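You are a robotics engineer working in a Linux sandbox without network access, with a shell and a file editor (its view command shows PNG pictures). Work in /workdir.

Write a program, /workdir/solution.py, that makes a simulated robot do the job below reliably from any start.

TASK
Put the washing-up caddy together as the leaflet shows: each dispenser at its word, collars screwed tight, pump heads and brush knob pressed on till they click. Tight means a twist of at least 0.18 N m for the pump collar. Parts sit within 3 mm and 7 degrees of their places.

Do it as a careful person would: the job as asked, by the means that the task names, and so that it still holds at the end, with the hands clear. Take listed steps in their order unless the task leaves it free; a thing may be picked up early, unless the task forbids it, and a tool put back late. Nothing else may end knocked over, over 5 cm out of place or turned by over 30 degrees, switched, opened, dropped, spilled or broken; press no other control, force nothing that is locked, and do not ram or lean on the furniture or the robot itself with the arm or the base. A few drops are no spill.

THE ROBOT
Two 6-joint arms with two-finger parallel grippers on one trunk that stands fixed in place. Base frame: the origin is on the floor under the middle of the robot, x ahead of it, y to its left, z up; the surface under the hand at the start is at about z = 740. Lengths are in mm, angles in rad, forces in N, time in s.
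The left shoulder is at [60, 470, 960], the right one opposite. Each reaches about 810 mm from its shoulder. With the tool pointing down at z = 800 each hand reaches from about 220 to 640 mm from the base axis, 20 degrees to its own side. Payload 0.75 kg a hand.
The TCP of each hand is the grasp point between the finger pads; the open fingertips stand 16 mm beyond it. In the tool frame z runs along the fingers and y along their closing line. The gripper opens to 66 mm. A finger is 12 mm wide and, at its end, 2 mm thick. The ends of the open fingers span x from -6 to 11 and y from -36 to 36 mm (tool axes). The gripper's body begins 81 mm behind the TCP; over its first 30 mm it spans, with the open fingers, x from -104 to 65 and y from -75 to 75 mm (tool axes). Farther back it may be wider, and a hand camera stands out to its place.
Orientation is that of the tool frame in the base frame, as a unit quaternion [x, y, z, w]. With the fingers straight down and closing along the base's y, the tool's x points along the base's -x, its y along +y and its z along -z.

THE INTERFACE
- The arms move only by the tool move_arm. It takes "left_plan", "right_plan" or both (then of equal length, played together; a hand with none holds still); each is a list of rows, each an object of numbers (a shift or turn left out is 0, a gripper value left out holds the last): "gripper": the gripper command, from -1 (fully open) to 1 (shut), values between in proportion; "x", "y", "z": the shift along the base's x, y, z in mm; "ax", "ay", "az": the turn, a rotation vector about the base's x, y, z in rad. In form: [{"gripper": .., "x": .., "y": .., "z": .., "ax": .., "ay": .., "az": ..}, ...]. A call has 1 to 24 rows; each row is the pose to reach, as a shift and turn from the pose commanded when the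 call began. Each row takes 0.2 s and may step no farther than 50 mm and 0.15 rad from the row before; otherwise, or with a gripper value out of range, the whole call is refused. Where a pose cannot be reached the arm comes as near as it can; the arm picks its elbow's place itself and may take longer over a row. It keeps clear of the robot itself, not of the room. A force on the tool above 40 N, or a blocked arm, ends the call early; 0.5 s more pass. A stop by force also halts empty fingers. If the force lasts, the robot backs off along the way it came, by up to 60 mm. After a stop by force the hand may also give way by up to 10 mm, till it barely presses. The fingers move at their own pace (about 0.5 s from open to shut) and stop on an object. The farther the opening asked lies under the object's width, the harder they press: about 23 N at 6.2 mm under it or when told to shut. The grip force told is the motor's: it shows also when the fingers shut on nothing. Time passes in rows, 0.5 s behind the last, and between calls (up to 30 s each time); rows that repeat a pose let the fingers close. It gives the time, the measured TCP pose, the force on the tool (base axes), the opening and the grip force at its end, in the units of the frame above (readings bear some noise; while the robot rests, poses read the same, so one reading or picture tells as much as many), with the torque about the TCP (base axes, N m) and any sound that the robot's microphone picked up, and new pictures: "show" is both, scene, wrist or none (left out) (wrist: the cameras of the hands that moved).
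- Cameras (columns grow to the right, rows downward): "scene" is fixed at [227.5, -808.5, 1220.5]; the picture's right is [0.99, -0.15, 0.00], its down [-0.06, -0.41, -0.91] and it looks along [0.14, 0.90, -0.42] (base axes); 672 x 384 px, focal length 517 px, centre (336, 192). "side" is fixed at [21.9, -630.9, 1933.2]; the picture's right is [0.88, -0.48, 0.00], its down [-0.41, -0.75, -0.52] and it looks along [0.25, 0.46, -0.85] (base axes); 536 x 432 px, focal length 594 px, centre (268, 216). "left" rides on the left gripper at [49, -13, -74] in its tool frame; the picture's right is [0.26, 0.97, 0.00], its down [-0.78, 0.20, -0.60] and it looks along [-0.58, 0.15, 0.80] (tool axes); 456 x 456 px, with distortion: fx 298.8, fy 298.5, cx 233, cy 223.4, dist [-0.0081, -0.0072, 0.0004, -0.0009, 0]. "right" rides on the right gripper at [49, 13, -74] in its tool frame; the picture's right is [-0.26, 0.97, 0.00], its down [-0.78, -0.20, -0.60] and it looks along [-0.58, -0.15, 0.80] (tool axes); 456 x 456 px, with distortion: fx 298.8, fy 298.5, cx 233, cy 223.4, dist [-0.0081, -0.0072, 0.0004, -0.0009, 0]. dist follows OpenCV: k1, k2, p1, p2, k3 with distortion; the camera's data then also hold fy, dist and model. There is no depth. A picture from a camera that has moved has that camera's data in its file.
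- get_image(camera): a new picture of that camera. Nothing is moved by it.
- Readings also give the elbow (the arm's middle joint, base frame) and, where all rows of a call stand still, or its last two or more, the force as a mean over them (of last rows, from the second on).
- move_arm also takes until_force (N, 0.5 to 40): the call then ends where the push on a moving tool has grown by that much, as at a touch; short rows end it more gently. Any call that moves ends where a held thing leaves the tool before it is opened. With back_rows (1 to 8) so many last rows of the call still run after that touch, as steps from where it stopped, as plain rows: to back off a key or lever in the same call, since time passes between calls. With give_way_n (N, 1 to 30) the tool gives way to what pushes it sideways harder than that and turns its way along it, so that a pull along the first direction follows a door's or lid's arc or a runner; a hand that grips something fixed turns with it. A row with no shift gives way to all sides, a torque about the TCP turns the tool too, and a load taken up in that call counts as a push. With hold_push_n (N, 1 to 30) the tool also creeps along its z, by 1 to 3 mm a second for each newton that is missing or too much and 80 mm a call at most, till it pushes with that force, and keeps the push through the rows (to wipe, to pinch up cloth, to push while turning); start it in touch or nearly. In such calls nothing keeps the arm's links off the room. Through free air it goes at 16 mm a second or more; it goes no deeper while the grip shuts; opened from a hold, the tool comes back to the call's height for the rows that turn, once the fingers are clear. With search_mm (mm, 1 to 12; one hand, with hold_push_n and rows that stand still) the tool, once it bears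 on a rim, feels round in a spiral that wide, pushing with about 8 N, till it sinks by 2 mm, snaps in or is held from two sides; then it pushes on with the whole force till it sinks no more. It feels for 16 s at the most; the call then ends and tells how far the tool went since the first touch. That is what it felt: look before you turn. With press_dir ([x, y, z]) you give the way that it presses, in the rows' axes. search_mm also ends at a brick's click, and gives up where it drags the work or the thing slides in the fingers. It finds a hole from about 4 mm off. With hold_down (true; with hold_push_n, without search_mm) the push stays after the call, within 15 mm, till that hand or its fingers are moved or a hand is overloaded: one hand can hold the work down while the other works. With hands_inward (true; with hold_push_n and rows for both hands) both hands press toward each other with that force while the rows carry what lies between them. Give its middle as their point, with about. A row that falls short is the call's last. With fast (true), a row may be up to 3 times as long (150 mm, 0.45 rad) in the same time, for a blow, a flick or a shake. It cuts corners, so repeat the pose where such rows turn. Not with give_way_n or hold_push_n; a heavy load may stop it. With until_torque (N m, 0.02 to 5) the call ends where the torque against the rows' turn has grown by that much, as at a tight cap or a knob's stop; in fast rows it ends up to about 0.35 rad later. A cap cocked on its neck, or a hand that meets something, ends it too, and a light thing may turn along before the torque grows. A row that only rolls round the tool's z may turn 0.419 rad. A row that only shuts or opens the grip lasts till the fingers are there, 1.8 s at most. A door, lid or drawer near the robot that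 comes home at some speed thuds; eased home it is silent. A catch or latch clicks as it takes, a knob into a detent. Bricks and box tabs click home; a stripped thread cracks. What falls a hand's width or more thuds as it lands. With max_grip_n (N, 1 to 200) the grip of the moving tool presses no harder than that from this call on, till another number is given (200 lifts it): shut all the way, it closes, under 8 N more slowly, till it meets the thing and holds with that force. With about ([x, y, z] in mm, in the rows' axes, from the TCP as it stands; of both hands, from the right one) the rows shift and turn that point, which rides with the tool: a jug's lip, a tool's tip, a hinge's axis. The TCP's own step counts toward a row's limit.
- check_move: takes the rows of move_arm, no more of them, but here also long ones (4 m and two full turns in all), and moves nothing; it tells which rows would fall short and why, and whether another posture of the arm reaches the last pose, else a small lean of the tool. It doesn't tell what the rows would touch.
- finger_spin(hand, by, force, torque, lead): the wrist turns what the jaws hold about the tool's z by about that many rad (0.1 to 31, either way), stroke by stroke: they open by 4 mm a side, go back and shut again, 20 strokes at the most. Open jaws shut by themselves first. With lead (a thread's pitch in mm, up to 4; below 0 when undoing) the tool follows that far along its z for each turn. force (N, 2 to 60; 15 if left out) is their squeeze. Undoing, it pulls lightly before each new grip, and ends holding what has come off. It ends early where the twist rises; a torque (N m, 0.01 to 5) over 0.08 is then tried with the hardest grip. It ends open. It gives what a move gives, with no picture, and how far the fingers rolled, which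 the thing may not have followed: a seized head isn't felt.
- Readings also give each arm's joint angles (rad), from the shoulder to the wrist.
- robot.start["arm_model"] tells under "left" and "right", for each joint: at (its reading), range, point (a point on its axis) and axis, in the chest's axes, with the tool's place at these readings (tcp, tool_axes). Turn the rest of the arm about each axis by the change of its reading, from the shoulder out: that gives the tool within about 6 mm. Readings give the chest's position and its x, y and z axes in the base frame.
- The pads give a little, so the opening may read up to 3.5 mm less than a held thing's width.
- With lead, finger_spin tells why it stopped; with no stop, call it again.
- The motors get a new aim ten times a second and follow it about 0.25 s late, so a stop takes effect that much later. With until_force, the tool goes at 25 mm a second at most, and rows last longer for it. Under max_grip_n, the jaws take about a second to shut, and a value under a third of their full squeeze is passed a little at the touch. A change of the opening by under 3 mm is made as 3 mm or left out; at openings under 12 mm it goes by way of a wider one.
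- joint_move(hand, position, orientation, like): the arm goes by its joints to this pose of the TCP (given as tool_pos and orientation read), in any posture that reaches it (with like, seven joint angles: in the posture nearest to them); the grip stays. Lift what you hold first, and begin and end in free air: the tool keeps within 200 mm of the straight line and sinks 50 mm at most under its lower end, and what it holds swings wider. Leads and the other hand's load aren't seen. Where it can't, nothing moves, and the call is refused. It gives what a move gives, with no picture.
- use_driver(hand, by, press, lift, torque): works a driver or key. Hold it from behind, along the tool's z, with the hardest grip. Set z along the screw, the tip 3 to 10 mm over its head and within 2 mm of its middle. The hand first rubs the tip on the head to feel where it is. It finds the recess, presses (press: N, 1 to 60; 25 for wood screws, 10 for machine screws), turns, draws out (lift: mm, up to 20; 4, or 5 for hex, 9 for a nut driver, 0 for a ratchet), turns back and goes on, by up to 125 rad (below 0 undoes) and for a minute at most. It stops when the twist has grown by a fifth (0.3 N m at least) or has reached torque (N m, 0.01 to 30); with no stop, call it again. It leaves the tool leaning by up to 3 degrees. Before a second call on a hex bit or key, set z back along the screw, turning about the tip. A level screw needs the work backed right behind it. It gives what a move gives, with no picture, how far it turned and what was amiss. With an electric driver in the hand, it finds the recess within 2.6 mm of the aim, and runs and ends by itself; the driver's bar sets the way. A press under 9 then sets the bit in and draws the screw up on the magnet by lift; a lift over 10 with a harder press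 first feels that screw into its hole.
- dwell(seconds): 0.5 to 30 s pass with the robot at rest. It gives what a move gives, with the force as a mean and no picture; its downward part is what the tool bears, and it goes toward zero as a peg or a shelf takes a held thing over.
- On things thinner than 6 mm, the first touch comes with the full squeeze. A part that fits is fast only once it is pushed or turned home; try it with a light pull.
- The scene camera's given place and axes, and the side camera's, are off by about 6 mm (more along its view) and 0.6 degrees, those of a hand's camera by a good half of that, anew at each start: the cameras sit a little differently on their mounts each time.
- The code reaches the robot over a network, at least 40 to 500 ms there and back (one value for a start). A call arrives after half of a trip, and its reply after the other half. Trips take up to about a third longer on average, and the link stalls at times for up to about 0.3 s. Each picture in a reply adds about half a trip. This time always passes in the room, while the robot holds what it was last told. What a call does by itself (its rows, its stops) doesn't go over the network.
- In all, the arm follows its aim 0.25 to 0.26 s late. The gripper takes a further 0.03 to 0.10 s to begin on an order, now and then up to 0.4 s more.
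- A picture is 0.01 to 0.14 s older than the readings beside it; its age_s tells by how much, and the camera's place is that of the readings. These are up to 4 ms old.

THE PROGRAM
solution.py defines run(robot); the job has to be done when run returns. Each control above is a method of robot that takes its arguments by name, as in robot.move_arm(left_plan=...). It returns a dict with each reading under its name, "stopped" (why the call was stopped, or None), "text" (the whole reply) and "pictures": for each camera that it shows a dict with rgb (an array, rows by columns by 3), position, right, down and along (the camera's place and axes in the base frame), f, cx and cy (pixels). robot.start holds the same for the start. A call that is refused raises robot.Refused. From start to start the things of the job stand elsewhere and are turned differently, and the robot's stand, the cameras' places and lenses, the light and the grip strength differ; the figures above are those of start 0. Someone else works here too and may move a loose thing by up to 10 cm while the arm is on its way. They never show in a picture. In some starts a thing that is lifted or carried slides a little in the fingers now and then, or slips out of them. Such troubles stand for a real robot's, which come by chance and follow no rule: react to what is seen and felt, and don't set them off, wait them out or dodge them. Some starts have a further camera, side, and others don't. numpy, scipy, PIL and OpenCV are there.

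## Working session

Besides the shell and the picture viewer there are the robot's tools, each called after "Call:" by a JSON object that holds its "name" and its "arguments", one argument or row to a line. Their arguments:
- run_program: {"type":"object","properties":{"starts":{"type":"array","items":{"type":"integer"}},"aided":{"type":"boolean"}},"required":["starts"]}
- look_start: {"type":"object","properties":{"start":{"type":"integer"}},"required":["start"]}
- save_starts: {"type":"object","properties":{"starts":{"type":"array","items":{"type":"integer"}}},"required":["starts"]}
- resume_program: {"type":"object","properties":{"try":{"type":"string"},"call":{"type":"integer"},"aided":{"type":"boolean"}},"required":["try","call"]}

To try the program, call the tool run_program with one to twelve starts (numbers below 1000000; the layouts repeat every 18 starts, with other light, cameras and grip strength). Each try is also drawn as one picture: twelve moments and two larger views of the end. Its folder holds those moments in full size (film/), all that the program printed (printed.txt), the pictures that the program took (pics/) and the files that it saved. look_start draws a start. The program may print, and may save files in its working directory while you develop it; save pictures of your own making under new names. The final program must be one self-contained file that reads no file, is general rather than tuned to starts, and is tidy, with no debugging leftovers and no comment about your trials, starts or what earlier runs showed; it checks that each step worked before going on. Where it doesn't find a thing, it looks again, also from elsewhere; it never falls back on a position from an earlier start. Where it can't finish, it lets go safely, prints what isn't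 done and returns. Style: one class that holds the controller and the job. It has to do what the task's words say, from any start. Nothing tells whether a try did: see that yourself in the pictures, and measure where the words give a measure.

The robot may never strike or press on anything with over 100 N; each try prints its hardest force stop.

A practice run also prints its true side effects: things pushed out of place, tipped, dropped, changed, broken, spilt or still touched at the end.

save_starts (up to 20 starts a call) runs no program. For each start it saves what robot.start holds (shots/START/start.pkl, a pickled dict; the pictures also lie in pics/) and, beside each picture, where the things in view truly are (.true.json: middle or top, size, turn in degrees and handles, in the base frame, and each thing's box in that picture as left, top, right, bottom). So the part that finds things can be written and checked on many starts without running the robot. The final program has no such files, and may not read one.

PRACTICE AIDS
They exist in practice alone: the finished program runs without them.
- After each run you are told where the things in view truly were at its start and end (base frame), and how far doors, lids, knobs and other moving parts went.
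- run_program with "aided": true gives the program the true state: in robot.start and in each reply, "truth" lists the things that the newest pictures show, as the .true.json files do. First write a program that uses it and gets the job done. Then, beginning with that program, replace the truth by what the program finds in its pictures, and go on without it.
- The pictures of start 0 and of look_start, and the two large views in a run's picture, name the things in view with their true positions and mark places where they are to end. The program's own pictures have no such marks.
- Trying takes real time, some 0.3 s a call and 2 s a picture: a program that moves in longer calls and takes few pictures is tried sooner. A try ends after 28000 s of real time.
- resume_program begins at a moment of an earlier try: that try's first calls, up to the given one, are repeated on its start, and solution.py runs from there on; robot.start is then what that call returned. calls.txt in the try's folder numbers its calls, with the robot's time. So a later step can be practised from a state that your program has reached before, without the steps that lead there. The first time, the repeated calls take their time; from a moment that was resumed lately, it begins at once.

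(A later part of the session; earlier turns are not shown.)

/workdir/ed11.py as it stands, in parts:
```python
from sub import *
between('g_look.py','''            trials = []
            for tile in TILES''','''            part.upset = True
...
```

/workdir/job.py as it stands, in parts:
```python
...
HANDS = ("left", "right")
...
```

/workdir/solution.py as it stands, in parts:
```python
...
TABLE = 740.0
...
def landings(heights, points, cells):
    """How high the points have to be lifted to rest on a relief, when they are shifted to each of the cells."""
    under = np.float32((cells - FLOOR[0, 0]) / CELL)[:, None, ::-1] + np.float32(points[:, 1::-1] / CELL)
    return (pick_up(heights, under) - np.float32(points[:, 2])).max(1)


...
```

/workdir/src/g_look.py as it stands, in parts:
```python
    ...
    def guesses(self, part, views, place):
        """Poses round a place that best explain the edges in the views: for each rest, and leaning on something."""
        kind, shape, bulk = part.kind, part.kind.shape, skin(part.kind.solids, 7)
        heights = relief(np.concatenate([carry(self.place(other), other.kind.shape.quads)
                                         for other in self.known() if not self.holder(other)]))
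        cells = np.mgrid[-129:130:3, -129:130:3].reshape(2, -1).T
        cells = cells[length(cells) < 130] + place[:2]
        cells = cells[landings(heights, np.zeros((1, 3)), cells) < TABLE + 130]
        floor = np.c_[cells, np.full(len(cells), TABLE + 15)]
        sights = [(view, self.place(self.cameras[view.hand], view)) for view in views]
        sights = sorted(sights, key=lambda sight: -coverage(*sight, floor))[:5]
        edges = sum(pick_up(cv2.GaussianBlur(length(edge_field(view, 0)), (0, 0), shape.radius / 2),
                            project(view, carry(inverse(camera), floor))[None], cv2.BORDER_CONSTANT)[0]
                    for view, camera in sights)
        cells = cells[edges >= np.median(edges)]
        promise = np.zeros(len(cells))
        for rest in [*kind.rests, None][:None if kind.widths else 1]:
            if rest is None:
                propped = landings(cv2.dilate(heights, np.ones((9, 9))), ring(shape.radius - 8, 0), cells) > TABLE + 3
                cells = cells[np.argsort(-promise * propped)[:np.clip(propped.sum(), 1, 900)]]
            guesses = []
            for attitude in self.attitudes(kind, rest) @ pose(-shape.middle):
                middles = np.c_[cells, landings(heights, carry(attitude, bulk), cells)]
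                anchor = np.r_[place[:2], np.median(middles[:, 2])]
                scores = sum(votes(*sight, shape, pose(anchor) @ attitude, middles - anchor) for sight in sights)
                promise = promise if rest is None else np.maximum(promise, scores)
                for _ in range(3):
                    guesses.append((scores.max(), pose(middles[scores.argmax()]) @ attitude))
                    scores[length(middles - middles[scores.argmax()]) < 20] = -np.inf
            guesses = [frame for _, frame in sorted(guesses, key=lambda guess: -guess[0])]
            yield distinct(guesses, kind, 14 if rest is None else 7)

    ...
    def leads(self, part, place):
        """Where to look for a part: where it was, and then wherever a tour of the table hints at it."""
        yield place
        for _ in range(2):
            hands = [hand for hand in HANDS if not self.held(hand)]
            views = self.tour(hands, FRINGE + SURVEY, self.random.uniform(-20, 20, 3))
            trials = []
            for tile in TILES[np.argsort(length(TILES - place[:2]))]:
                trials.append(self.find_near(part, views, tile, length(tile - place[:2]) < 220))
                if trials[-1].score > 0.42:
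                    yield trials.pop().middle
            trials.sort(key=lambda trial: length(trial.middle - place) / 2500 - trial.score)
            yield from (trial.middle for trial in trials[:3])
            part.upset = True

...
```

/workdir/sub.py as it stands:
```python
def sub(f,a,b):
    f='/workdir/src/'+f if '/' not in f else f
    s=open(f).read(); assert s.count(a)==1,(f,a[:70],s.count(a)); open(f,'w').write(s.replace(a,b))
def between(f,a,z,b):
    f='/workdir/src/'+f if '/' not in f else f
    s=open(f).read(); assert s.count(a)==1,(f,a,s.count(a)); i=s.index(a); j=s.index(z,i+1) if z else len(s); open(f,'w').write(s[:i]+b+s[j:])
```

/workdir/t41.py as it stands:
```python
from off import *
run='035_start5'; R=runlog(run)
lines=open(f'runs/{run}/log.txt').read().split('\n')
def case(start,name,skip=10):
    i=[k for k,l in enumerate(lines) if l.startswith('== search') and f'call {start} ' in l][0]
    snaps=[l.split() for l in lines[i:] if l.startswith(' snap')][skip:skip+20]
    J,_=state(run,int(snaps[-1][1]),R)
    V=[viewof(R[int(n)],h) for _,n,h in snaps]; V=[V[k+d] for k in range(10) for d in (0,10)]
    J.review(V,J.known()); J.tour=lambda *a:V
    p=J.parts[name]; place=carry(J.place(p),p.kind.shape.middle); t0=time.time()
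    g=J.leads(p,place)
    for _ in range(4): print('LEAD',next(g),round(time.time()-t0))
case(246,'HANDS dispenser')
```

```bash
cd /workdir; python - <<'E'
from sub import *
sub('g_look.py','''        cells = cells[landings(heights, np.zeros((1, 3)), cells) < TABLE + 130]
''','')
sub('g_look.py','''                promise = promise if rest is None''','''                scores[middles[:, 2] > TABLE + 130] = -np.inf
                promise = promise if rest is None''')
sub('g_look.py','''if trials[-1].score > 0.42:
                    yield''','''if trials[-1].score > 0.37:
                    yield''')
E
export OMP_NUM_THREADS=1 OPENBLAS_NUM_THREADS=1; python t41.py 2>&1 | cut -c1-150 | head -12; cat final.sh; ./final.sh solution.py; awk 'length>120' solution.py | head; wc solution.py; cat src/z_run.py
```

```text
LEAD [ 420.42 -101.78  861.34] 0
  trials HANDS dispenser [(0.18, -1, 87), (0.18, -1, 99), (0.06, -52, 0), (0.05, -64, 0), (0.06, -65, 0)] [ 592.72 -223.38  766.93]
  trials HANDS dispenser [(0.4, 128, 60), (0.36, 101, 58), (0.33, 77, 120), (0.3, 68, 56), (0.22, 13, 59)] [352.37   9.34 789.45]
LEAD [352.37   9.34 789.45] 102
  trials HANDS dispenser [(0.15, -20, 99), (0.13, -26, 90), (0.13, -27, 126), (0.13, -30, 123), (0.15, -30, 90)] [ 270.   -300.    795.63]
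  trials HANDS dispenser [(0.46, 157, 118), (0.4, 126, 60), (0.4, 124, 60), (0.29, 57, 112), (0.25, 34, 62)] [338.69  16.86 781.32]
LEAD [338.69  16.86 781.32] 178
  trials HANDS dispenser [(0.21, 6, 90), (0.2, 3, 89), (0.19, 1, 90), (0.19, 0, 91), (0.19, 0, 90)] [ 598.   -216.    855.41]
  trials HANDS dispenser [(0.0, 0, 0), (0.0, 0, 0), (0.0, 0, 0), (0.0, 0, 0), (0.0, 0, 0)] [ 625.  -66. 1057.]
  trials HANDS dispenser [(0.25, 15, 88), (0.23, 12, 90), (0.19, 0, 90), (0.17, -3, 90), (0.16, -3, 90)] [ 476.51 -424.62  764.82]
  trials HANDS dispenser [(0.32, 42, 91), (0.31, 38, 91), (0.29, 32, 89), (0.28, 30, 90), (0.27, 30, 88)] [ 266.02 -424.    762.48]
  trials HANDS dispenser [(0.06, -54, 90), (0.06, -54, 91), (0.06, -58, 0), (0.06, -58, 0), (0.04, -58, 90)] [446.    69.   782.75]
#!/bin/sh
# builds the program without the development hooks
cd /workdir
cat src/[a-z]_*.py | python -c "
import sys,re
s=sys.stdin.read()
s=re.sub(r'(?m)^ *self\.note\(.*\n','',s)
s=s.replace('\n    def note(self, *words):\n        pass\n','')
assert 'note(' not in s
compile(s,'solution.py','exec')
open('$1','w').write(s)
"
  2165  12972 110181 solution.py


def run(robot):
    job = CaddyJob(robot)
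    try:
        job.work()
    except Exception as trouble:
        print("Gave up:", trouble)
    job.withdraw()
    job.report()
```

```bash
cd /workdir; grep -n "#" solution.py | cut -c1-130; grep -n -i "start [0-9]\|debug\|earlier run\|open(\|pickle\|truth\|print(" solution.py | cut -c1-140; python -m pyflakes solution.py 2>/dev/null | head; grep -n "^class " solution.py
```

```text
25:# ---------------------------------------------------------------- poses
114:# ---------------------------------------------------------------- the arms
191:# ---------------------------------------------------------------- shapes
473:# Each part's kind, and its lightness, redness and blueness compared with the table.
521:# The pumps cannot stand on the table; they wait in their block.
525:# ---------------------------------------------------------------- pictures
796:# ---------------------------------------------------------------- the controller and the job
864:    # ------------------------------------------------------------ the filter
976:    # ------------------------------------------------------------ seeing
1125:    # ------------------------------------------------------------ moving
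1303:    # ------------------------------------------------------------ planning
1545:    # ------------------------------------------------------------ looking closely
1748:    # ------------------------------------------------------------ handling
1869:    # ------------------------------------------------------------ joining
2013:    # ------------------------------------------------------------ the job
2155:        print("Not in place: " + ", ".join(left) if left else "The caddy is put together.")
2163:        print("Gave up:", trouble)
812:class Mishap(Exception):
816:class Missing(Mishap):
824:class Gone(Mishap):
828:class Node:
837:class CaddyJob:
```

Call:
{"name": "run_program", "arguments": {
  "starts": [60,61,62,63,64,65,66,67,68,69,70,71]
}}

```text
start 60: the program ran to its end; ended at 1315 s after 700 calls; force stops 0; side effects: none; picture: runs/036_start60/film.png
truly, at the start (base frame, mm): caddy base middle [466.0, -67.0, 760.0], turned -88.0 degrees; dish soap dispenser middle [384.0, 206.0, 794.0], turned 56.0 degrees; soap pump middle [562.0, -275.0, 819.0], turned -105.0 degrees; hand soap dispenser middle [466.0, 178.0, 794.0], turned -102.0 degrees; soap pump middle [620.0, -290.0, 819.0], turned -105.0 degrees; drain grid middle [612.0, 112.0, 768.0], turned -61.0 degrees; pumice block middle [517.0, 261.0, 767.0], turned 25.0 degrees; laundry soap bar middle [593.0, 7.0, 767.0], turned 19.0 degrees; brush dish middle [581.0, -86.0, 752.0], turned 31.0 degrees; brush head middle [335.0, -309.0, 764.0], turned 44.0 degrees; pump collar middle [376.0, -37.0, 748.0], turned -148.0 degrees; pump head middle [374.0, -99.0, 750.0], turned -126.0 degrees; pump collar middle [303.0, -35.0, 748.0], turned 115.0 degrees; pump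 head middle [379.0, -241.0, 750.0], turned 104.0 degrees; brush knob middle [563.0, -181.0, 756.0], turned 148.0 degrees; link tube middle [409.0, 372.0, 771.0], turned -90.0 degrees
truly, at the end (base frame, mm): caddy base middle [466.0, -67.0, 760.0], turned -88.0 degrees; dish soap dispenser middle [461.0, 41.0, 804.0], turned 92.0 degrees; soap pump middle [461.0, 40.0, 827.0], turned -38.0 degrees; hand soap dispenser middle [464.0, -25.0, 804.0], turned -88.0 degrees; soap pump middle [464.0, -25.0, 827.0], turned -77.0 degrees; drain grid middle [467.0, -100.0, 778.0], turned -87.0 degrees; pumice block middle [466.0, -82.0, 783.0], turned -86.0 degrees; laundry soap bar middle [468.0, -119.0, 783.0], turned 93.0 degrees; brush dish middle [470.0, -172.0, 762.0], turned 61.0 degrees; brush head middle [470.0, -172.0, 779.0], turned 77.0 degrees; pump collar middle [461.0, 41.0, 855.0], turned 8.0 degrees; pump head middle [452.0, -25.0, 894.0], turned -89.0 degrees; pump collar middle [464.0, -25.0, 855.0], turned -44.0 degrees; pump head middle [450.0, 40.0, 895.0], turned -89.0 degrees; brush knob middle [470.0, -172.0, 807.0], turned 119.0 degrees; inlet elbow middle [465.0, 457.0, 767.0], turned -90.0 degrees
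The caddy is put together.

start 61: the program ran to its end; ended at 1227 s after 667 calls; force stops 0; side effects: none; picture: runs/036_start61/film.png
truly, at the start (base frame, mm): caddy base middle [466.0, 0.0, 760.0], turned -91.0 degrees; dish soap dispenser middle [565.0, 309.0, 794.0], turned 156.0 degrees; soap pump middle [510.0, -201.0, 819.0], turned -93.0 degrees; hand soap dispenser middle [440.0, 242.0, 794.0], turned -108.0 degrees; soap pump middle [570.0, -204.0, 819.0], turned -93.0 degrees; drain grid middle [346.0, 222.0, 768.0], turned 12.0 degrees; pumice block middle [566.0, 123.0, 767.0], turned 179.0 degrees; laundry soap bar middle [419.0, -285.0, 767.0], turned 26.0 degrees; brush dish middle [357.0, -145.0, 752.0], turned -69.0 degrees; brush head middle [338.0, -226.0, 764.0], turned 103.0 degrees; pump collar middle [325.0, 121.0, 748.0], turned -176.0 degrees; pump head middle [362.0, -23.0, 750.0], turned -82.0 degrees; pump collar middle [296.0, -6.0, 748.0], turned -104.0 degrees; pump head middle [352.0, -77.0, 750.0], turned -88.0 degrees; brush knob middle [569.0, -72.0, 756.0], turned 100.0 degrees; pump block middle [540.0, -202.0, 776.0], turned -93.0 degrees
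truly, at the end (base frame, mm): caddy base middle [466.0, 0.0, 760.0], turned -92.0 degrees; dish soap dispenser middle [469.0, 108.0, 804.0], turned 178.0 degrees; soap pump middle [469.0, 108.0, 827.0], turned -121.0 degrees; hand soap dispenser middle [468.0, 41.0, 804.0], turned -92.0 degrees; soap pump middle [468.0, 41.0, 827.0], turned -112.0 degrees; drain grid middle [466.0, -34.0, 778.0], turned 88.0 degrees; pumice block middle [466.0, -15.0, 783.0], turned -92.0 degrees; laundry soap bar middle [464.0, -54.0, 783.0], turned -91.0 degrees; brush dish middle [464.0, -106.0, 762.0], turned -40.0 degrees; brush head middle [464.0, -106.0, 779.0], turned 115.0 degrees; pump collar middle [468.0, 41.0, 855.0], turned -70.0 degrees; pump head middle [457.0, 108.0, 894.0], turned -93.0 degrees; pump collar middle [469.0, 108.0, 855.0], turned 79.0 degrees; pump head middle [456.0, 41.0, 895.0], turned -92.0 degrees; brush knob middle [464.0, -106.0, 807.0], turned 113.0 degrees; filter spout middle [546.0, 476.0, 812.0], turned -90.0 degrees
The caddy is put together.

start 62: the program ran to its end; ended at 1234 s after 704 calls; force stops 0; side effects: none; picture: runs/036_start62/film.png
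truly, at the start (base frame, mm): caddy base middle [484.0, 16.0, 760.0], turned -88.0 degrees; dish soap dispenser middle [370.0, 258.0, 794.0], turned -60.0 degrees; soap pump middle [441.0, -242.0, 819.0], turned -76.0 degrees; hand soap dispenser middle [463.0, 219.0, 794.0], turned 4.0 degrees; soap pump middle [499.0, -227.0, 819.0], turned -76.0 degrees; drain grid middle [604.0, 331.0, 768.0], turned 171.0 degrees; pumice block middle [570.0, 242.0, 767.0], turned 128.0 degrees; laundry soap bar middle [605.0, 68.0, 767.0], turned 113.0 degrees; brush dish middle [374.0, -337.0, 752.0], turned 156.0 degrees; brush head middle [331.0, -190.0, 764.0], turned 121.0 degrees; pump collar middle [336.0, 104.0, 748.0], turned 140.0 degrees; pump head middle [392.0, -87.0, 750.0], turned 23.0 degrees; pump collar middle [365.0, 46.0, 748.0], turned -91.0 degrees; pump head middle [454.0, -159.0, 750.0], turned -76.0 degrees; brush knob middle [601.0, -86.0, 756.0], turned 145.0 degrees; pump block middle [470.0, -234.0, 776.0], turned -76.0 degrees
truly, at the end (base frame, mm): caddy base middle [484.0, 15.0, 760.0], turned -88.0 degrees; dish soap dispenser middle [480.0, 123.0, 804.0], turned -89.0 degrees; soap pump middle [483.0, 58.0, 827.0], turned -137.0 degrees; hand soap dispenser middle [483.0, 58.0, 804.0], turned 2.0 degrees; soap pump middle [480.0, 123.0, 827.0], turned -116.0 degrees; drain grid middle [486.0, -18.0, 778.0], turned 92.0 degrees; pumice block middle [485.0, 1.0, 783.0], turned -88.0 degrees; laundry soap bar middle [485.0, -37.0, 783.0], turned 92.0 degrees; brush dish middle [489.0, -90.0, 762.0], turned 174.0 degrees; brush head middle [489.0, -91.0, 779.0], turned 108.0 degrees; pump collar middle [480.0, 123.0, 855.0], turned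 -35.0 degrees; pump head middle [468.0, 123.0, 895.0], turned -90.0 degrees; pump collar middle [483.0, 58.0, 855.0], turned 48.0 degrees; pump head middle [472.0, 58.0, 895.0], turned -90.0 degrees; brush knob middle [489.0, -91.0, 807.0], turned 177.0 degrees; filter spout middle [546.0, 476.0, 812.0], turned -90.0 degrees
The caddy is put together.

start 63: the program ran to its end; ended at 1297 s after 677 calls; force stops 0; side effects: none; picture: runs/036_start63/film.png
truly, at the start (base frame, mm): caddy base middle [500.0, 12.0, 760.0], turned -98.0 degrees; dish soap dispenser middle [479.0, 322.0, 794.0], turned -156.0 degrees; soap pump middle [498.0, -234.0, 819.0], turned -119.0 degrees; hand soap dispenser middle [608.0, 141.0, 794.0], turned -86.0 degrees; soap pump middle [551.0, -263.0, 819.0], turned -119.0 degrees; drain grid middle [353.0, 360.0, 768.0], turned -83.0 degrees; pumice block middle [521.0, 212.0, 767.0], turned -108.0 degrees; laundry soap bar middle [628.0, -136.0, 767.0], turned 86.0 degrees; brush dish middle [374.0, -148.0, 752.0], turned 116.0 degrees; brush head middle [368.0, -256.0, 764.0], turned -94.0 degrees; pump collar middle [345.0, 138.0, 748.0], turned -144.0 degrees; pump head middle [334.0, -10.0, 750.0], turned -89.0 degrees; pump collar middle [376.0, 73.0, 748.0], turned -60.0 degrees; pump head middle [309.0, -69.0, 750.0], turned 102.0 degrees; brush knob middle [625.0, 25.0, 756.0], turned 46.0 degrees; pump block middle [525.0, -248.0, 776.0], turned -119.0 degrees
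truly, at the end (base frame, mm): caddy base middle [501.0, 12.0, 760.0], turned -98.0 degrees; dish soap dispenser middle [516.0, 120.0, 804.0], turned 172.0 degrees; soap pump middle [516.0, 119.0, 827.0], turned -20.0 degrees; hand soap dispenser middle [507.0, 53.0, 804.0], turned -98.0 degrees; soap pump middle [507.0, 54.0, 827.0], turned -137.0 degrees; drain grid middle [496.0, -22.0, 778.0], turned 82.0 degrees; pumice block middle [500.0, -2.0, 783.0], turned -98.0 degrees; laundry soap bar middle [493.0, -42.0, 783.0], turned 82.0 degrees; brush dish middle [486.0, -92.0, 762.0], turned 153.0 degrees; brush head middle [487.0, -92.0, 779.0], turned -87.0 degrees; pump collar middle [516.0, 120.0, 855.0], turned 107.0 degrees; pump head middle [504.0, 121.0, 895.0], turned -98.0 degrees; pump collar middle [507.0, 53.0, 855.0], turned -172.0 degrees; pump head middle [496.0, 56.0, 894.0], turned -100.0 degrees; brush knob middle [487.0, -92.0, 807.0], turned -67.0 degrees; plate hoop middle [480.0, -645.0, 793.0], turned -90.0 degrees
The caddy is put together.

start 64: the program ran to its end; ended at 1402 s after 802 calls; force stops 0; side effects: none; picture: runs/036_start64/film.png
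truly, at the start (base frame, mm): caddy base middle [493.0, 7.0, 760.0], turned 80.0 degrees; dish soap dispenser middle [565.0, 403.0, 794.0], turned -67.0 degrees; soap pump middle [501.0, -234.0, 819.0], turned -88.0 degrees; hand soap dispenser middle [485.0, 352.0, 794.0], turned -94.0 degrees; soap pump middle [561.0, -232.0, 819.0], turned -88.0 degrees; drain grid middle [329.0, 319.0, 768.0], turned -121.0 degrees; pumice block middle [557.0, 311.0, 767.0], turned -168.0 degrees; laundry soap bar middle [614.0, -121.0, 767.0], turned 58.0 degrees; brush dish middle [367.0, -150.0, 752.0], turned 26.0 degrees; brush head middle [346.0, -243.0, 764.0], turned 15.0 degrees; pump collar middle [318.0, 186.0, 748.0], turned -67.0 degrees; pump head middle [383.0, 83.0, 750.0], turned -124.0 degrees; pump collar middle [383.0, 185.0, 748.0], turned -74.0 degrees; pump head middle [343.0, -64.0, 750.0], turned 43.0 degrees; brush knob middle [615.0, -23.0, 756.0], turned 30.0 degrees; link tube middle [409.0, 521.0, 771.0], turned -90.0 degrees
truly, at the end (base frame, mm): caddy base middle [493.0, 7.0, 760.0], turned 80.0 degrees; dish soap dispenser middle [476.0, -99.0, 804.0], turned 170.0 degrees; soap pump middle [486.0, -34.0, 827.0], turned -80.0 degrees; hand soap dispenser middle [486.0, -34.0, 804.0], turned 170.0 degrees; soap pump middle [476.0, -99.0, 827.0], turned -84.0 degrees; drain grid middle [500.0, 40.0, 778.0], turned 80.0 degrees; pumice block middle [495.0, 21.0, 783.0], turned -99.0 degrees; laundry soap bar middle [503.0, 61.0, 783.0], turned -100.0 degrees; brush dish middle [511.0, 112.0, 762.0], turned -12.0 degrees; brush head middle [511.0, 112.0, 779.0], turned 43.0 degrees; pump collar middle [476.0, -99.0, 855.0], turned -163.0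 degrees; pump head middle [497.0, -36.0, 894.0], turned 80.0 degrees; pump collar middle [486.0, -34.0, 855.0], turned -6.0 degrees; pump head middle [488.0, -102.0, 894.0], turned 79.0 degrees; brush knob middle [511.0, 112.0, 807.0], turned 6.0 degrees; plate hoop middle [480.0, -595.0, 793.0], turned -90.0 degrees
The caddy is put together.

start 65: the program ran to its end; ended at 1263 s after 739 calls; force stops 0; side effects: none; picture: runs/036_start65/film.png
truly, at the start (base frame, mm): caddy base middle [483.0, -90.0, 760.0], turned -90.0 degrees; dish soap dispenser middle [407.0, 152.0, 794.0], turned 14.0 degrees; soap pump middle [490.0, -360.0, 819.0], turned -71.0 degrees; hand soap dispenser middle [503.0, 104.0, 794.0], turned -89.0 degrees; soap pump middle [547.0, -341.0, 819.0], turned -71.0 degrees; drain grid middle [598.0, 51.0, 768.0], turned -117.0 degrees; pumice block middle [538.0, 235.0, 767.0], turned -21.0 degrees; laundry soap bar middle [632.0, -64.0, 767.0], turned -169.0 degrees; brush dish middle [319.0, -281.0, 752.0], turned 175.0 degrees; brush head middle [405.0, -304.0, 764.0], turned -32.0 degrees; pump collar middle [390.0, 36.0, 748.0], turned -7.0 degrees; pump head middle [339.0, -104.0, 750.0], turned -45.0 degrees; pump collar middle [368.0, -38.0, 748.0], turned -131.0 degrees; pump head middle [309.0, -192.0, 750.0], turned -169.0 degrees; brush knob middle [625.0, -172.0, 756.0], turned 11.0 degrees; pump block middle [518.0, -350.0, 776.0], turned -71.0 degrees
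truly, at the end (base frame, mm): caddy base middle [483.0, -90.0, 760.0], turned -90.0 degrees; dish soap dispenser middle [484.0, 18.0, 804.0], turned 0.0 degrees; soap pump middle [483.0, -48.0, 827.0], turned -64.0 degrees; hand soap dispenser middle [483.0, -48.0, 804.0], turned -91.0 degrees; soap pump middle [484.0, 19.0, 827.0], turned 33.0 degrees; drain grid middle [483.0, -123.0, 778.0], turned -90.0 degrees; pumice block middle [482.0, -105.0, 783.0], turned 89.0 degrees; laundry soap bar middle [483.0, -143.0, 783.0], turned 91.0 degrees; brush dish middle [484.0, -196.0, 762.0], turned -144.0 degrees; brush head middle [484.0, -196.0, 779.0], turned 28.0 degrees; pump collar middle [484.0, 18.0, 855.0], turned 114.0 degrees; pump head middle [471.0, -48.0, 895.0], turned -91.0 degrees; pump collar middle [483.0, -48.0, 855.0], turned 50.0 degrees; pump head middle [472.0, 19.0, 895.0], turned -91.0 degrees; brush knob middle [484.0, -196.0, 807.0], turned -19.0 degrees; inlet elbow middle [465.0, 457.0, 767.0], turned -90.0 degrees
The caddy is put together.

start 66: the program ran to its end; ended at 1186 s after 697 calls; force stops 0; side effects: none; picture: runs/036_start66/film.png
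truly, at the start (base frame, mm): caddy base middle [489.0, -7.0, 760.0], turned 90.0 degrees; dish soap dispenser middle [489.0, 304.0, 794.0], turned -121.0 degrees; soap pump middle [557.0, -217.0, 819.0], turned -75.0 degrees; hand soap dispenser middle [613.0, 159.0, 794.0], turned -90.0 degrees; soap pump middle [615.0, -202.0, 819.0], turned -75.0 degrees; drain grid middle [604.0, 258.0, 768.0], turned -132.0 degrees; pumice block middle [431.0, 183.0, 767.0], turned 129.0 degrees; laundry soap bar middle [430.0, -226.0, 767.0], turned -65.0 degrees; brush dish middle [369.0, -297.0, 752.0], turned -179.0 degrees; brush head middle [327.0, -164.0, 764.0], turned -177.0 degrees; pump collar middle [336.0, 109.0, 748.0], turned -57.0 degrees; pump head middle [304.0, -20.0, 750.0], turned 112.0 degrees; pump collar middle [385.0, 45.0, 748.0], turned 20.0 degrees; pump head middle [310.0, -103.0, 750.0], turned 99.0 degrees; brush knob middle [619.0, -3.0, 756.0], turned 73.0 degrees; link tube middle [409.0, 471.0, 771.0], turned -90.0 degrees
truly, at the end (base frame, mm): caddy base middle [489.0, -7.0, 760.0], turned 90.0 degrees; dish soap dispenser middle [489.0, -115.0, 804.0], turned 179.0 degrees; soap pump middle [490.0, -49.0, 827.0], turned -58.0 degrees; hand soap dispenser middle [489.0, -49.0, 804.0], turned -91.0 degrees; soap pump middle [489.0, -115.0, 827.0], turned -75.0 degrees; drain grid middle [490.0, 26.0, 778.0], turned -90.0 degrees; pumice block middle [489.0, 6.0, 783.0], turned -90.0 degrees; laundry soap bar middle [491.0, 46.0, 783.0], turned 91.0 degrees; brush dish middle [490.0, 99.0, 762.0], turned -164.0 degrees; brush head middle [491.0, 99.0, 779.0], turned -147.0 degrees; pump collar middle [489.0, -49.0, 855.0], turned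 109.0 degrees; pump head middle [500.0, -116.0, 895.0], turned 89.0 degrees; pump collar middle [489.0, -115.0, 855.0], turned 161.0 degrees; pump head middle [501.0, -49.0, 895.0], turned 89.0 degrees; brush knob middle [491.0, 99.0, 807.0], turned 165.0 degrees; plate hoop middle [480.0, -645.0, 793.0], turned -90.0 degrees
The caddy is put together.

start 67: the program ran to its end; ended at 1195 s after 680 calls; force stops 0; side effects: none; picture: runs/036_start67/film.png
truly, at the start (base frame, mm): caddy base middle [496.0, 2.0, 760.0], turned -84.0 degrees; dish soap dispenser middle [438.0, 274.0, 794.0], turned -38.0 degrees; soap pump middle [520.0, -229.0, 819.0], turned -117.0 degrees; hand soap dispenser middle [604.0, 195.0, 794.0], turned 78.0 degrees; soap pump middle [573.0, -256.0, 819.0], turned -117.0 degrees; drain grid middle [337.0, 226.0, 768.0], turned 170.0 degrees; pumice block middle [678.0, 279.0, 767.0], turned -75.0 degrees; laundry soap bar middle [435.0, -218.0, 767.0], turned -180.0 degrees; brush dish middle [358.0, -199.0, 752.0], turned -118.0 degrees; brush head middle [358.0, -297.0, 764.0], turned -21.0 degrees; pump collar middle [373.0, 61.0, 748.0], turned -94.0 degrees; pump head middle [398.0, -93.0, 750.0], turned -7.0 degrees; pump collar middle [318.0, 27.0, 748.0], turned -126.0 degrees; pump head middle [310.0, -66.0, 750.0], turned 52.0 degrees; brush knob middle [617.0, 42.0, 756.0], turned 23.0 degrees; pump block middle [547.0, -242.0, 776.0], turned -117.0 degrees
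truly, at the end (base frame, mm): caddy base middle [496.0, 2.0, 760.0], turned -84.0 degrees; dish soap dispenser middle [485.0, 110.0, 804.0], turned -84.0 degrees; soap pump middle [484.0, 110.0, 827.0], turned -34.0 degrees; hand soap dispenser middle [492.0, 45.0, 804.0], turned 96.0 degrees; soap pump middle [492.0, 45.0, 827.0], turned -44.0 degrees; drain grid middle [500.0, -31.0, 778.0], turned 96.0 degrees; pumice block middle [497.0, -11.0, 783.0], turned -84.0 degrees; laundry soap bar middle [501.0, -51.0, 783.0], turned -84.0 degrees; brush dish middle [507.0, -102.0, 762.0], turned -82.0 degrees; brush head middle [508.0, -102.0, 779.0], turned -32.0 degrees; pump collar middle [492.0, 45.0, 855.0], turned 33.0 degrees; pump head middle [473.0, 109.0, 895.0], turned -86.0 degrees; pump collar middle [485.0, 110.0, 855.0], turned 62.0 degrees; pump head middle [480.0, 43.0, 894.0], turned -85.0 degrees; brush knob middle [508.0, -102.0, 807.0], turned 27.0 degrees; plate hoop middle [480.0, -645.0, 793.0], turned -90.0 degrees
The caddy is put together.

start 68: the program ran to its end; ended at 1353 s after 668 calls; force stops 0; side effects: none; picture: runs/036_start68/film.png
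truly, at the start (base frame, mm): caddy base middle [533.0, 60.0, 760.0], turned -90.0 degrees; dish soap dispenser middle [524.0, 378.0, 794.0], turned 97.0 degrees; soap pump middle [545.0, -202.0, 819.0], turned -97.0 degrees; hand soap dispenser middle [567.0, 271.0, 794.0], turned 152.0 degrees; soap pump middle [604.0, -209.0, 819.0], turned -97.0 degrees; drain grid middle [397.0, 391.0, 768.0], turned 73.0 degrees; pumice block middle [670.0, 408.0, 767.0], turned -87.0 degrees; laundry soap bar middle [638.0, 97.0, 767.0], turned 135.0 degrees; brush dish middle [399.0, -112.0, 752.0], turned 111.0 degrees; brush head middle [393.0, -215.0, 764.0], turned -9.0 degrees; pump collar middle [445.0, 257.0, 748.0], turned 175.0 degrees; pump head middle [407.0, 31.0, 750.0], turned -17.0 degrees; pump collar middle [350.0, 200.0, 748.0], turned -88.0 degrees; pump head middle [507.0, -128.0, 750.0], turned -100.0 degrees; brush knob middle [664.0, -97.0, 756.0], turned -113.0 degrees; plate hoop middle [530.0, -635.0, 793.0], turned -90.0 degrees
truly, at the end (base frame, mm): caddy base middle [533.0, 60.0, 760.0], turned -90.0 degrees; dish soap dispenser middle [533.0, 168.0, 804.0], turned 90.0 degrees; soap pump middle [533.0, 168.0, 827.0], turned 152.0 degrees; hand soap dispenser middle [533.0, 102.0, 804.0], turned 90.0 degrees; soap pump middle [533.0, 103.0, 827.0], turned -19.0 degrees; drain grid middle [534.0, 27.0, 778.0], turned 90.0 degrees; pumice block middle [532.0, 47.0, 783.0], turned -90.0 degrees; laundry soap bar middle [533.0, 8.0, 783.0], turned 90.0 degrees; brush dish middle [534.0, -45.0, 762.0], turned -175.0 degrees; brush head middle [534.0, -45.0, 779.0], turned 80.0 degrees; pump collar middle [533.0, 102.0, 855.0], turned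 -80.0 degrees; pump head middle [521.0, 169.0, 894.0], turned -91.0 degrees; pump collar middle [533.0, 168.0, 855.0], turned 95.0 degrees; pump head middle [521.0, 103.0, 894.0], turned -91.0 degrees; brush knob middle [534.0, -45.0, 807.0], turned -135.0 degrees; plate hoop middle [530.0, -595.0, 793.0], turned -90.0 degrees
The caddy is put together.

start 69: the program ran to its end; ended at 1693 s after 853 calls; force stops 0; side effects: none; picture: runs/036_start69/film.png
truly, at the start (base frame, mm): caddy base middle [483.0, 10.0, 760.0], turned -90.0 degrees; dish soap dispenser middle [620.0, 197.0, 794.0], turned -91.0 degrees; soap pump middle [525.0, -245.0, 819.0], turned -90.0 degrees; hand soap dispenser middle [506.0, 236.0, 794.0], turned -96.0 degrees; soap pump middle [585.0, -245.0, 819.0], turned -90.0 degrees; drain grid middle [370.0, 237.0, 768.0], turned -45.0 degrees; pumice block middle [668.0, 277.0, 767.0], turned 7.0 degrees; laundry soap bar middle [504.0, -312.0, 767.0], turned 66.0 degrees; brush dish middle [348.0, -176.0, 752.0], turned -176.0 degrees; brush head middle [415.0, -260.0, 764.0], turned -114.0 degrees; pump collar middle [326.0, 65.0, 748.0], turned -4.0 degrees; pump head middle [393.0, -88.0, 750.0], turned -162.0 degrees; pump collar middle [334.0, -26.0, 748.0], turned -61.0 degrees; pump head middle [567.0, -92.0, 750.0], turned 158.0 degrees; brush knob middle [623.0, -120.0, 756.0], turned -145.0 degrees; plate hoop middle [480.0, -685.0, 793.0], turned -90.0 degrees
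truly, at the end (base frame, mm): caddy base middle [483.0, 10.0, 760.0], turned -90.0 degrees; dish soap dispenser middle [484.0, 119.0, 804.0], turned -90.0 degrees; soap pump middle [483.0, 53.0, 827.0], turned -113.0 degrees; hand soap dispenser middle [483.0, 53.0, 804.0], turned -91.0 degrees; soap pump middle [483.0, 119.0, 827.0], turned -122.0 degrees; drain grid middle [484.0, -23.0, 778.0], turned -90.0 degrees; pumice block middle [482.0, -4.0, 783.0], turned 89.0 degrees; laundry soap bar middle [483.0, -42.0, 783.0], turned -90.0 degrees; brush dish middle [483.0, -95.0, 762.0], turned -146.0 degrees; brush head middle [483.0, -94.0, 779.0], turned -85.0 degrees; pump collar middle [483.0, 53.0, 855.0], turned 118.0 degrees; pump head middle [472.0, 118.0, 895.0], turned -89.0 degrees; pump collar middle [484.0, 119.0, 855.0], turned 135.0 degrees; pump head middle [472.0, 53.0, 894.0], turned -93.0 degrees; brush knob middle [483.0, -94.0, 807.0], turned -83.0 degrees; plate hoop middle [480.0, -645.0, 793.0], turned -90.0 degrees
The caddy is put together.

start 70: the program ran to its end; ended at 1289 s after 733 calls; force stops 0; side effects: none; picture: runs/036_start70/film.png
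truly, at the start (base frame, mm): caddy base middle [516.0, -42.0, 760.0], turned -91.0 degrees; dish soap dispenser middle [651.0, 167.0, 794.0], turned 73.0 degrees; soap pump middle [614.0, -282.0, 819.0], turned -119.0 degrees; hand soap dispenser middle [486.0, 176.0, 794.0], turned -57.0 degrees; soap pump middle [666.0, -311.0, 819.0], turned -119.0 degrees; drain grid middle [411.0, 276.0, 768.0], turned 177.0 degrees; pumice block middle [575.0, 269.0, 767.0], turned 150.0 degrees; laundry soap bar middle [645.0, -95.0, 767.0], turned -87.0 degrees; brush dish middle [458.0, -235.0, 752.0], turned 81.0 degrees; brush head middle [359.0, -241.0, 764.0], turned 1.0 degrees; pump collar middle [348.0, 105.0, 748.0], turned -5.0 degrees; pump head middle [419.0, -56.0, 750.0], turned 144.0 degrees; pump collar middle [431.0, 71.0, 748.0], turned -6.0 degrees; pump head middle [418.0, -142.0, 750.0], turned 28.0 degrees; brush knob middle [638.0, -191.0, 756.0], turned -40.0 degrees; plate hoop middle [530.0, -695.0, 793.0], turned -90.0 degrees
truly, at the end (base frame, mm): caddy base middle [516.0, -42.0, 760.0], turned -91.0 degrees; dish soap dispenser middle [518.0, 66.0, 804.0], turned 89.0 degrees; soap pump middle [518.0, 66.0, 827.0], turned -160.0 degrees; hand soap dispenser middle [517.0, 0.0, 804.0], turned -91.0 degrees; soap pump middle [517.0, 0.0, 827.0], turned -126.0 degrees; drain grid middle [515.0, -77.0, 778.0], turned 88.0 degrees; pumice block middle [514.0, -57.0, 783.0], turned -93.0 degrees; laundry soap bar middle [513.0, -97.0, 783.0], turned -91.0 degrees; brush dish middle [513.0, -148.0, 762.0], turned 125.0 degrees; brush head middle [513.0, -149.0, 779.0], turned 14.0 degrees; pump collar middle [518.0, 66.0, 855.0], turned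 98.0 degrees; pump head middle [505.0, 1.0, 895.0], turned -92.0 degrees; pump collar middle [517.0, 0.0, 855.0], turned 156.0 degrees; pump head middle [506.0, 67.0, 894.0], turned -92.0 degrees; brush knob middle [513.0, -149.0, 807.0], turned 49.0 degrees; plate hoop middle [530.0, -695.0, 793.0], turned -90.0 degrees
The caddy is put together.

start 71: the program ran to its end; ended at 1327 s after 664 calls; force stops 0; side effects: none; picture: runs/036_start71/film.png
truly, at the start (base frame, mm): caddy base middle [461.0, 96.0, 760.0], turned -91.0 degrees; dish soap dispenser middle [553.0, 394.0, 794.0], turned 115.0 degrees; soap pump middle [528.0, -126.0, 819.0], turned -113.0 degrees; hand soap dispenser middle [577.0, 275.0, 794.0], turned 89.0 degrees; soap pump middle [583.0, -149.0, 819.0], turned -113.0 degrees; drain grid middle [390.0, 394.0, 768.0], turned -69.0 degrees; pumice block middle [577.0, 144.0, 767.0], turned -46.0 degrees; laundry soap bar middle [286.0, -205.0, 767.0], turned 4.0 degrees; brush dish middle [325.0, -77.0, 752.0], turned 49.0 degrees; brush head middle [432.0, -122.0, 764.0], turned 54.0 degrees; pump collar middle [493.0, 293.0, 748.0], turned 89.0 degrees; pump head middle [323.0, 74.0, 750.0], turned -33.0 degrees; pump collar middle [317.0, 187.0, 748.0], turned -174.0 degrees; pump head middle [334.0, -1.0, 750.0], turned -122.0 degrees; brush knob middle [600.0, 74.0, 756.0], turned -149.0 degrees; link tube middle [409.0, 572.0, 771.0], turned -90.0 degrees
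truly, at the end (base frame, mm): caddy base middle [461.0, 96.0, 760.0], turned -91.0 degrees; dish soap dispenser middle [464.0, 204.0, 804.0], turned 88.0 degrees; soap pump middle [464.0, 203.0, 827.0], turned -17.0 degrees; hand soap dispenser middle [462.0, 138.0, 804.0], turned 88.0 degrees; soap pump middle [462.0, 138.0, 827.0], turned -131.0 degrees; drain grid middle [461.0, 62.0, 778.0], turned -92.0 degrees; pumice block middle [460.0, 82.0, 783.0], turned 88.0 degrees; laundry soap bar middle [461.0, 43.0, 783.0], turned 88.0 degrees; brush dish middle [458.0, -10.0, 762.0], turned 17.0 degrees; brush head middle [459.0, -10.0, 779.0], turned 53.0 degrees; pump collar middle [462.0, 138.0, 855.0], turned -74.0 degrees; pump head middle [450.0, 138.0, 895.0], turned -92.0 degrees; pump collar middle [464.0, 204.0, 855.0], turned 7.0 degrees; pump head middle [452.0, 204.0, 895.0], turned -94.0 degrees; brush knob middle [459.0, -10.0, 807.0], turned -153.0 degrees; plate hoop middle [480.0, -585.0, 793.0], turned -90.0 degrees
The caddy is put together.
```

```bash
cd /workdir; ls runs/036_start69; awk '{$1="";$2="";print}' runs/036_start*/calls.txt | sort | uniq -c | sort -rn | head; cat > chk.py <<'E'
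import numpy as np,sys
# start: base x,y,yaw | DISH x,y,yaw | HANDS x,y,yaw | grid | pumice | soap | dish x,y | head1 x,y,yaw | head2
def check(text):
  for line in text.strip().split('\n'):
    s,*g=[np.array(p.split(),float) for p in line.split('|')]
    b=g[0]; r=np.exp(-1j*np.radians(b[2])); loc=lambda p:(complex(p[0],p[1])-complex(b[0],b[1]))*r
    wrap=lambda a,p:(a+p/2)%p-p/2
    errs=[abs(loc(p)-x) for p,x in zip(g[1:7],(-108,-42,33.6,14.8,52.5,105.6))]
    yaws=[wrap(p[2]-b[2],per) for p,per in zip(g[1:6],(90,90,180,180,180))]+[wrap(p[2]-b[2],360) for p in g[7:]]
    print(int(s[0]),'mm',np.round(errs,1),'deg',np.round(yaws).astype(int),'OK' if max(errs)<3 and max(np.abs(yaws))<7 else 'BAD')
if __name__=='__main__': check(sys.stdin.read())
E
python chk.py <<'E'
60|466 -67 -88|461 41 92|464 -25 -88|467 -100 -87|466 -82 -86|468 -119 93|470 -172|452 -25 -89|450 40 -89
61|466 0 -92|469 108 178|468 41 -92|466 -34 88|466 -15 -92|464 -54 -91|464 -106|457 108 -93|456 41 -92
62|484 15 -88|480 123 -89|483 58 2|486 -18 92|485 1 -88|485 -37 92|489 -90|468 123 -90|472 58 -90
63|501 12 -98|516 120 172|507 53 -98|496 -22 82|500 -2 -98|493 -42 82|486 -92|504 121 -98|496 56 -100
64|493 7 80|476 -99 170|486 -34 170|500 40 80|495 21 -99|503 61 -100|511 112|497 -36 80|488 -102 79
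65|483 -90 -90|484 18 0|483 -48 -91|483 -123 -90|482 -105 89|483 -143 91|484 -196|471 -48 -91|472 19 -91
66|489 -7 90|489 -115 179|489 -49 -91|490 26 -90|489 6 -90|491 46 91|490 99|500 -116 89|501 -49 89
67|496 2 -84|485 110 -84|492 45 96|500 -31 96|497 -11 -84|501 -51 -84|507 -102|473 109 -86|480 43 -85
68|533 60 -90|533 168 90|533 102 90|534 27 90|532 47 -90|533 8 90|534 -45|521 169 -91|521 103 -91
69|483 10 -90|484 119 -90|483 53 -91|484 -23 -90|482 -4 89|483 -42 -90|483 -95|472 118 -89|472 53 -93
70|516 -42 -91|518 66 89|517 0 -91|515 -77 88|514 -57 -93|513 -97 -91|513 -148|505 1 -92|506 67 -92
71|461 96 -91|464 204 88|462 138 88|461 62 -92|460 82 88|461 43 88|458 -10|450 138 -92|452 204 -94
E
```

```text
calls.txt
film
film.png
pics
printed.txt
solution.py
   8584   s move_arm
60 mm [1.2 0.5 0.6 0.6 0.5 0.6] deg [ 0  0  1  2  1 -1 -1] OK
61 mm [0.8 1.1 1.2 0.6 1.5 1.7] deg [ 0  0  0  0  1 -1  0] OK
62 mm [0.2 1.1 1.  0.9 1.  1.4] deg [-1  0  0  0  0 -2 -2] OK
63 mm [1.1 0.6 0.8 1.2 2.1 0.6] deg [ 0  0  0  0  0  0 -2] OK
64 mm [1.8 0.5 1.2 0.8 2.5 1.1] deg [ 0  0  0  1  0  0 -1] OK
65 mm [1.  0.  0.6 1.  0.5 1.1] deg [ 0 -1  0 -1  1 -1 -1] OK
66 mm [0.  0.  1.2 1.8 2.1 1.1] deg [-1 -1  0  0  1 -1 -1] OK
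67 mm [0.7 1.3 0.6 1.8 0.9 1. ] deg [ 0  0  0  0  0 -2 -1] OK
68 mm [0.  0.  1.2 2.1 0.5 1.2] deg [ 0  0  0  0  0 -1 -1] OK
69 mm [1.4 1.  1.2 1.3 0.5 0.6] deg [ 0 -1  0 -1  0  1 -3] OK
70 mm [0.1 0.3 1.5 1.8 3.3 1.2] deg [ 0  0 -1 -2  0 -1 -1] BAD
71 mm [1.1 0.3 0.7 1.1 1.  1.2] deg [-1 -1 -1 -1 -1 -1 -3] OK
```

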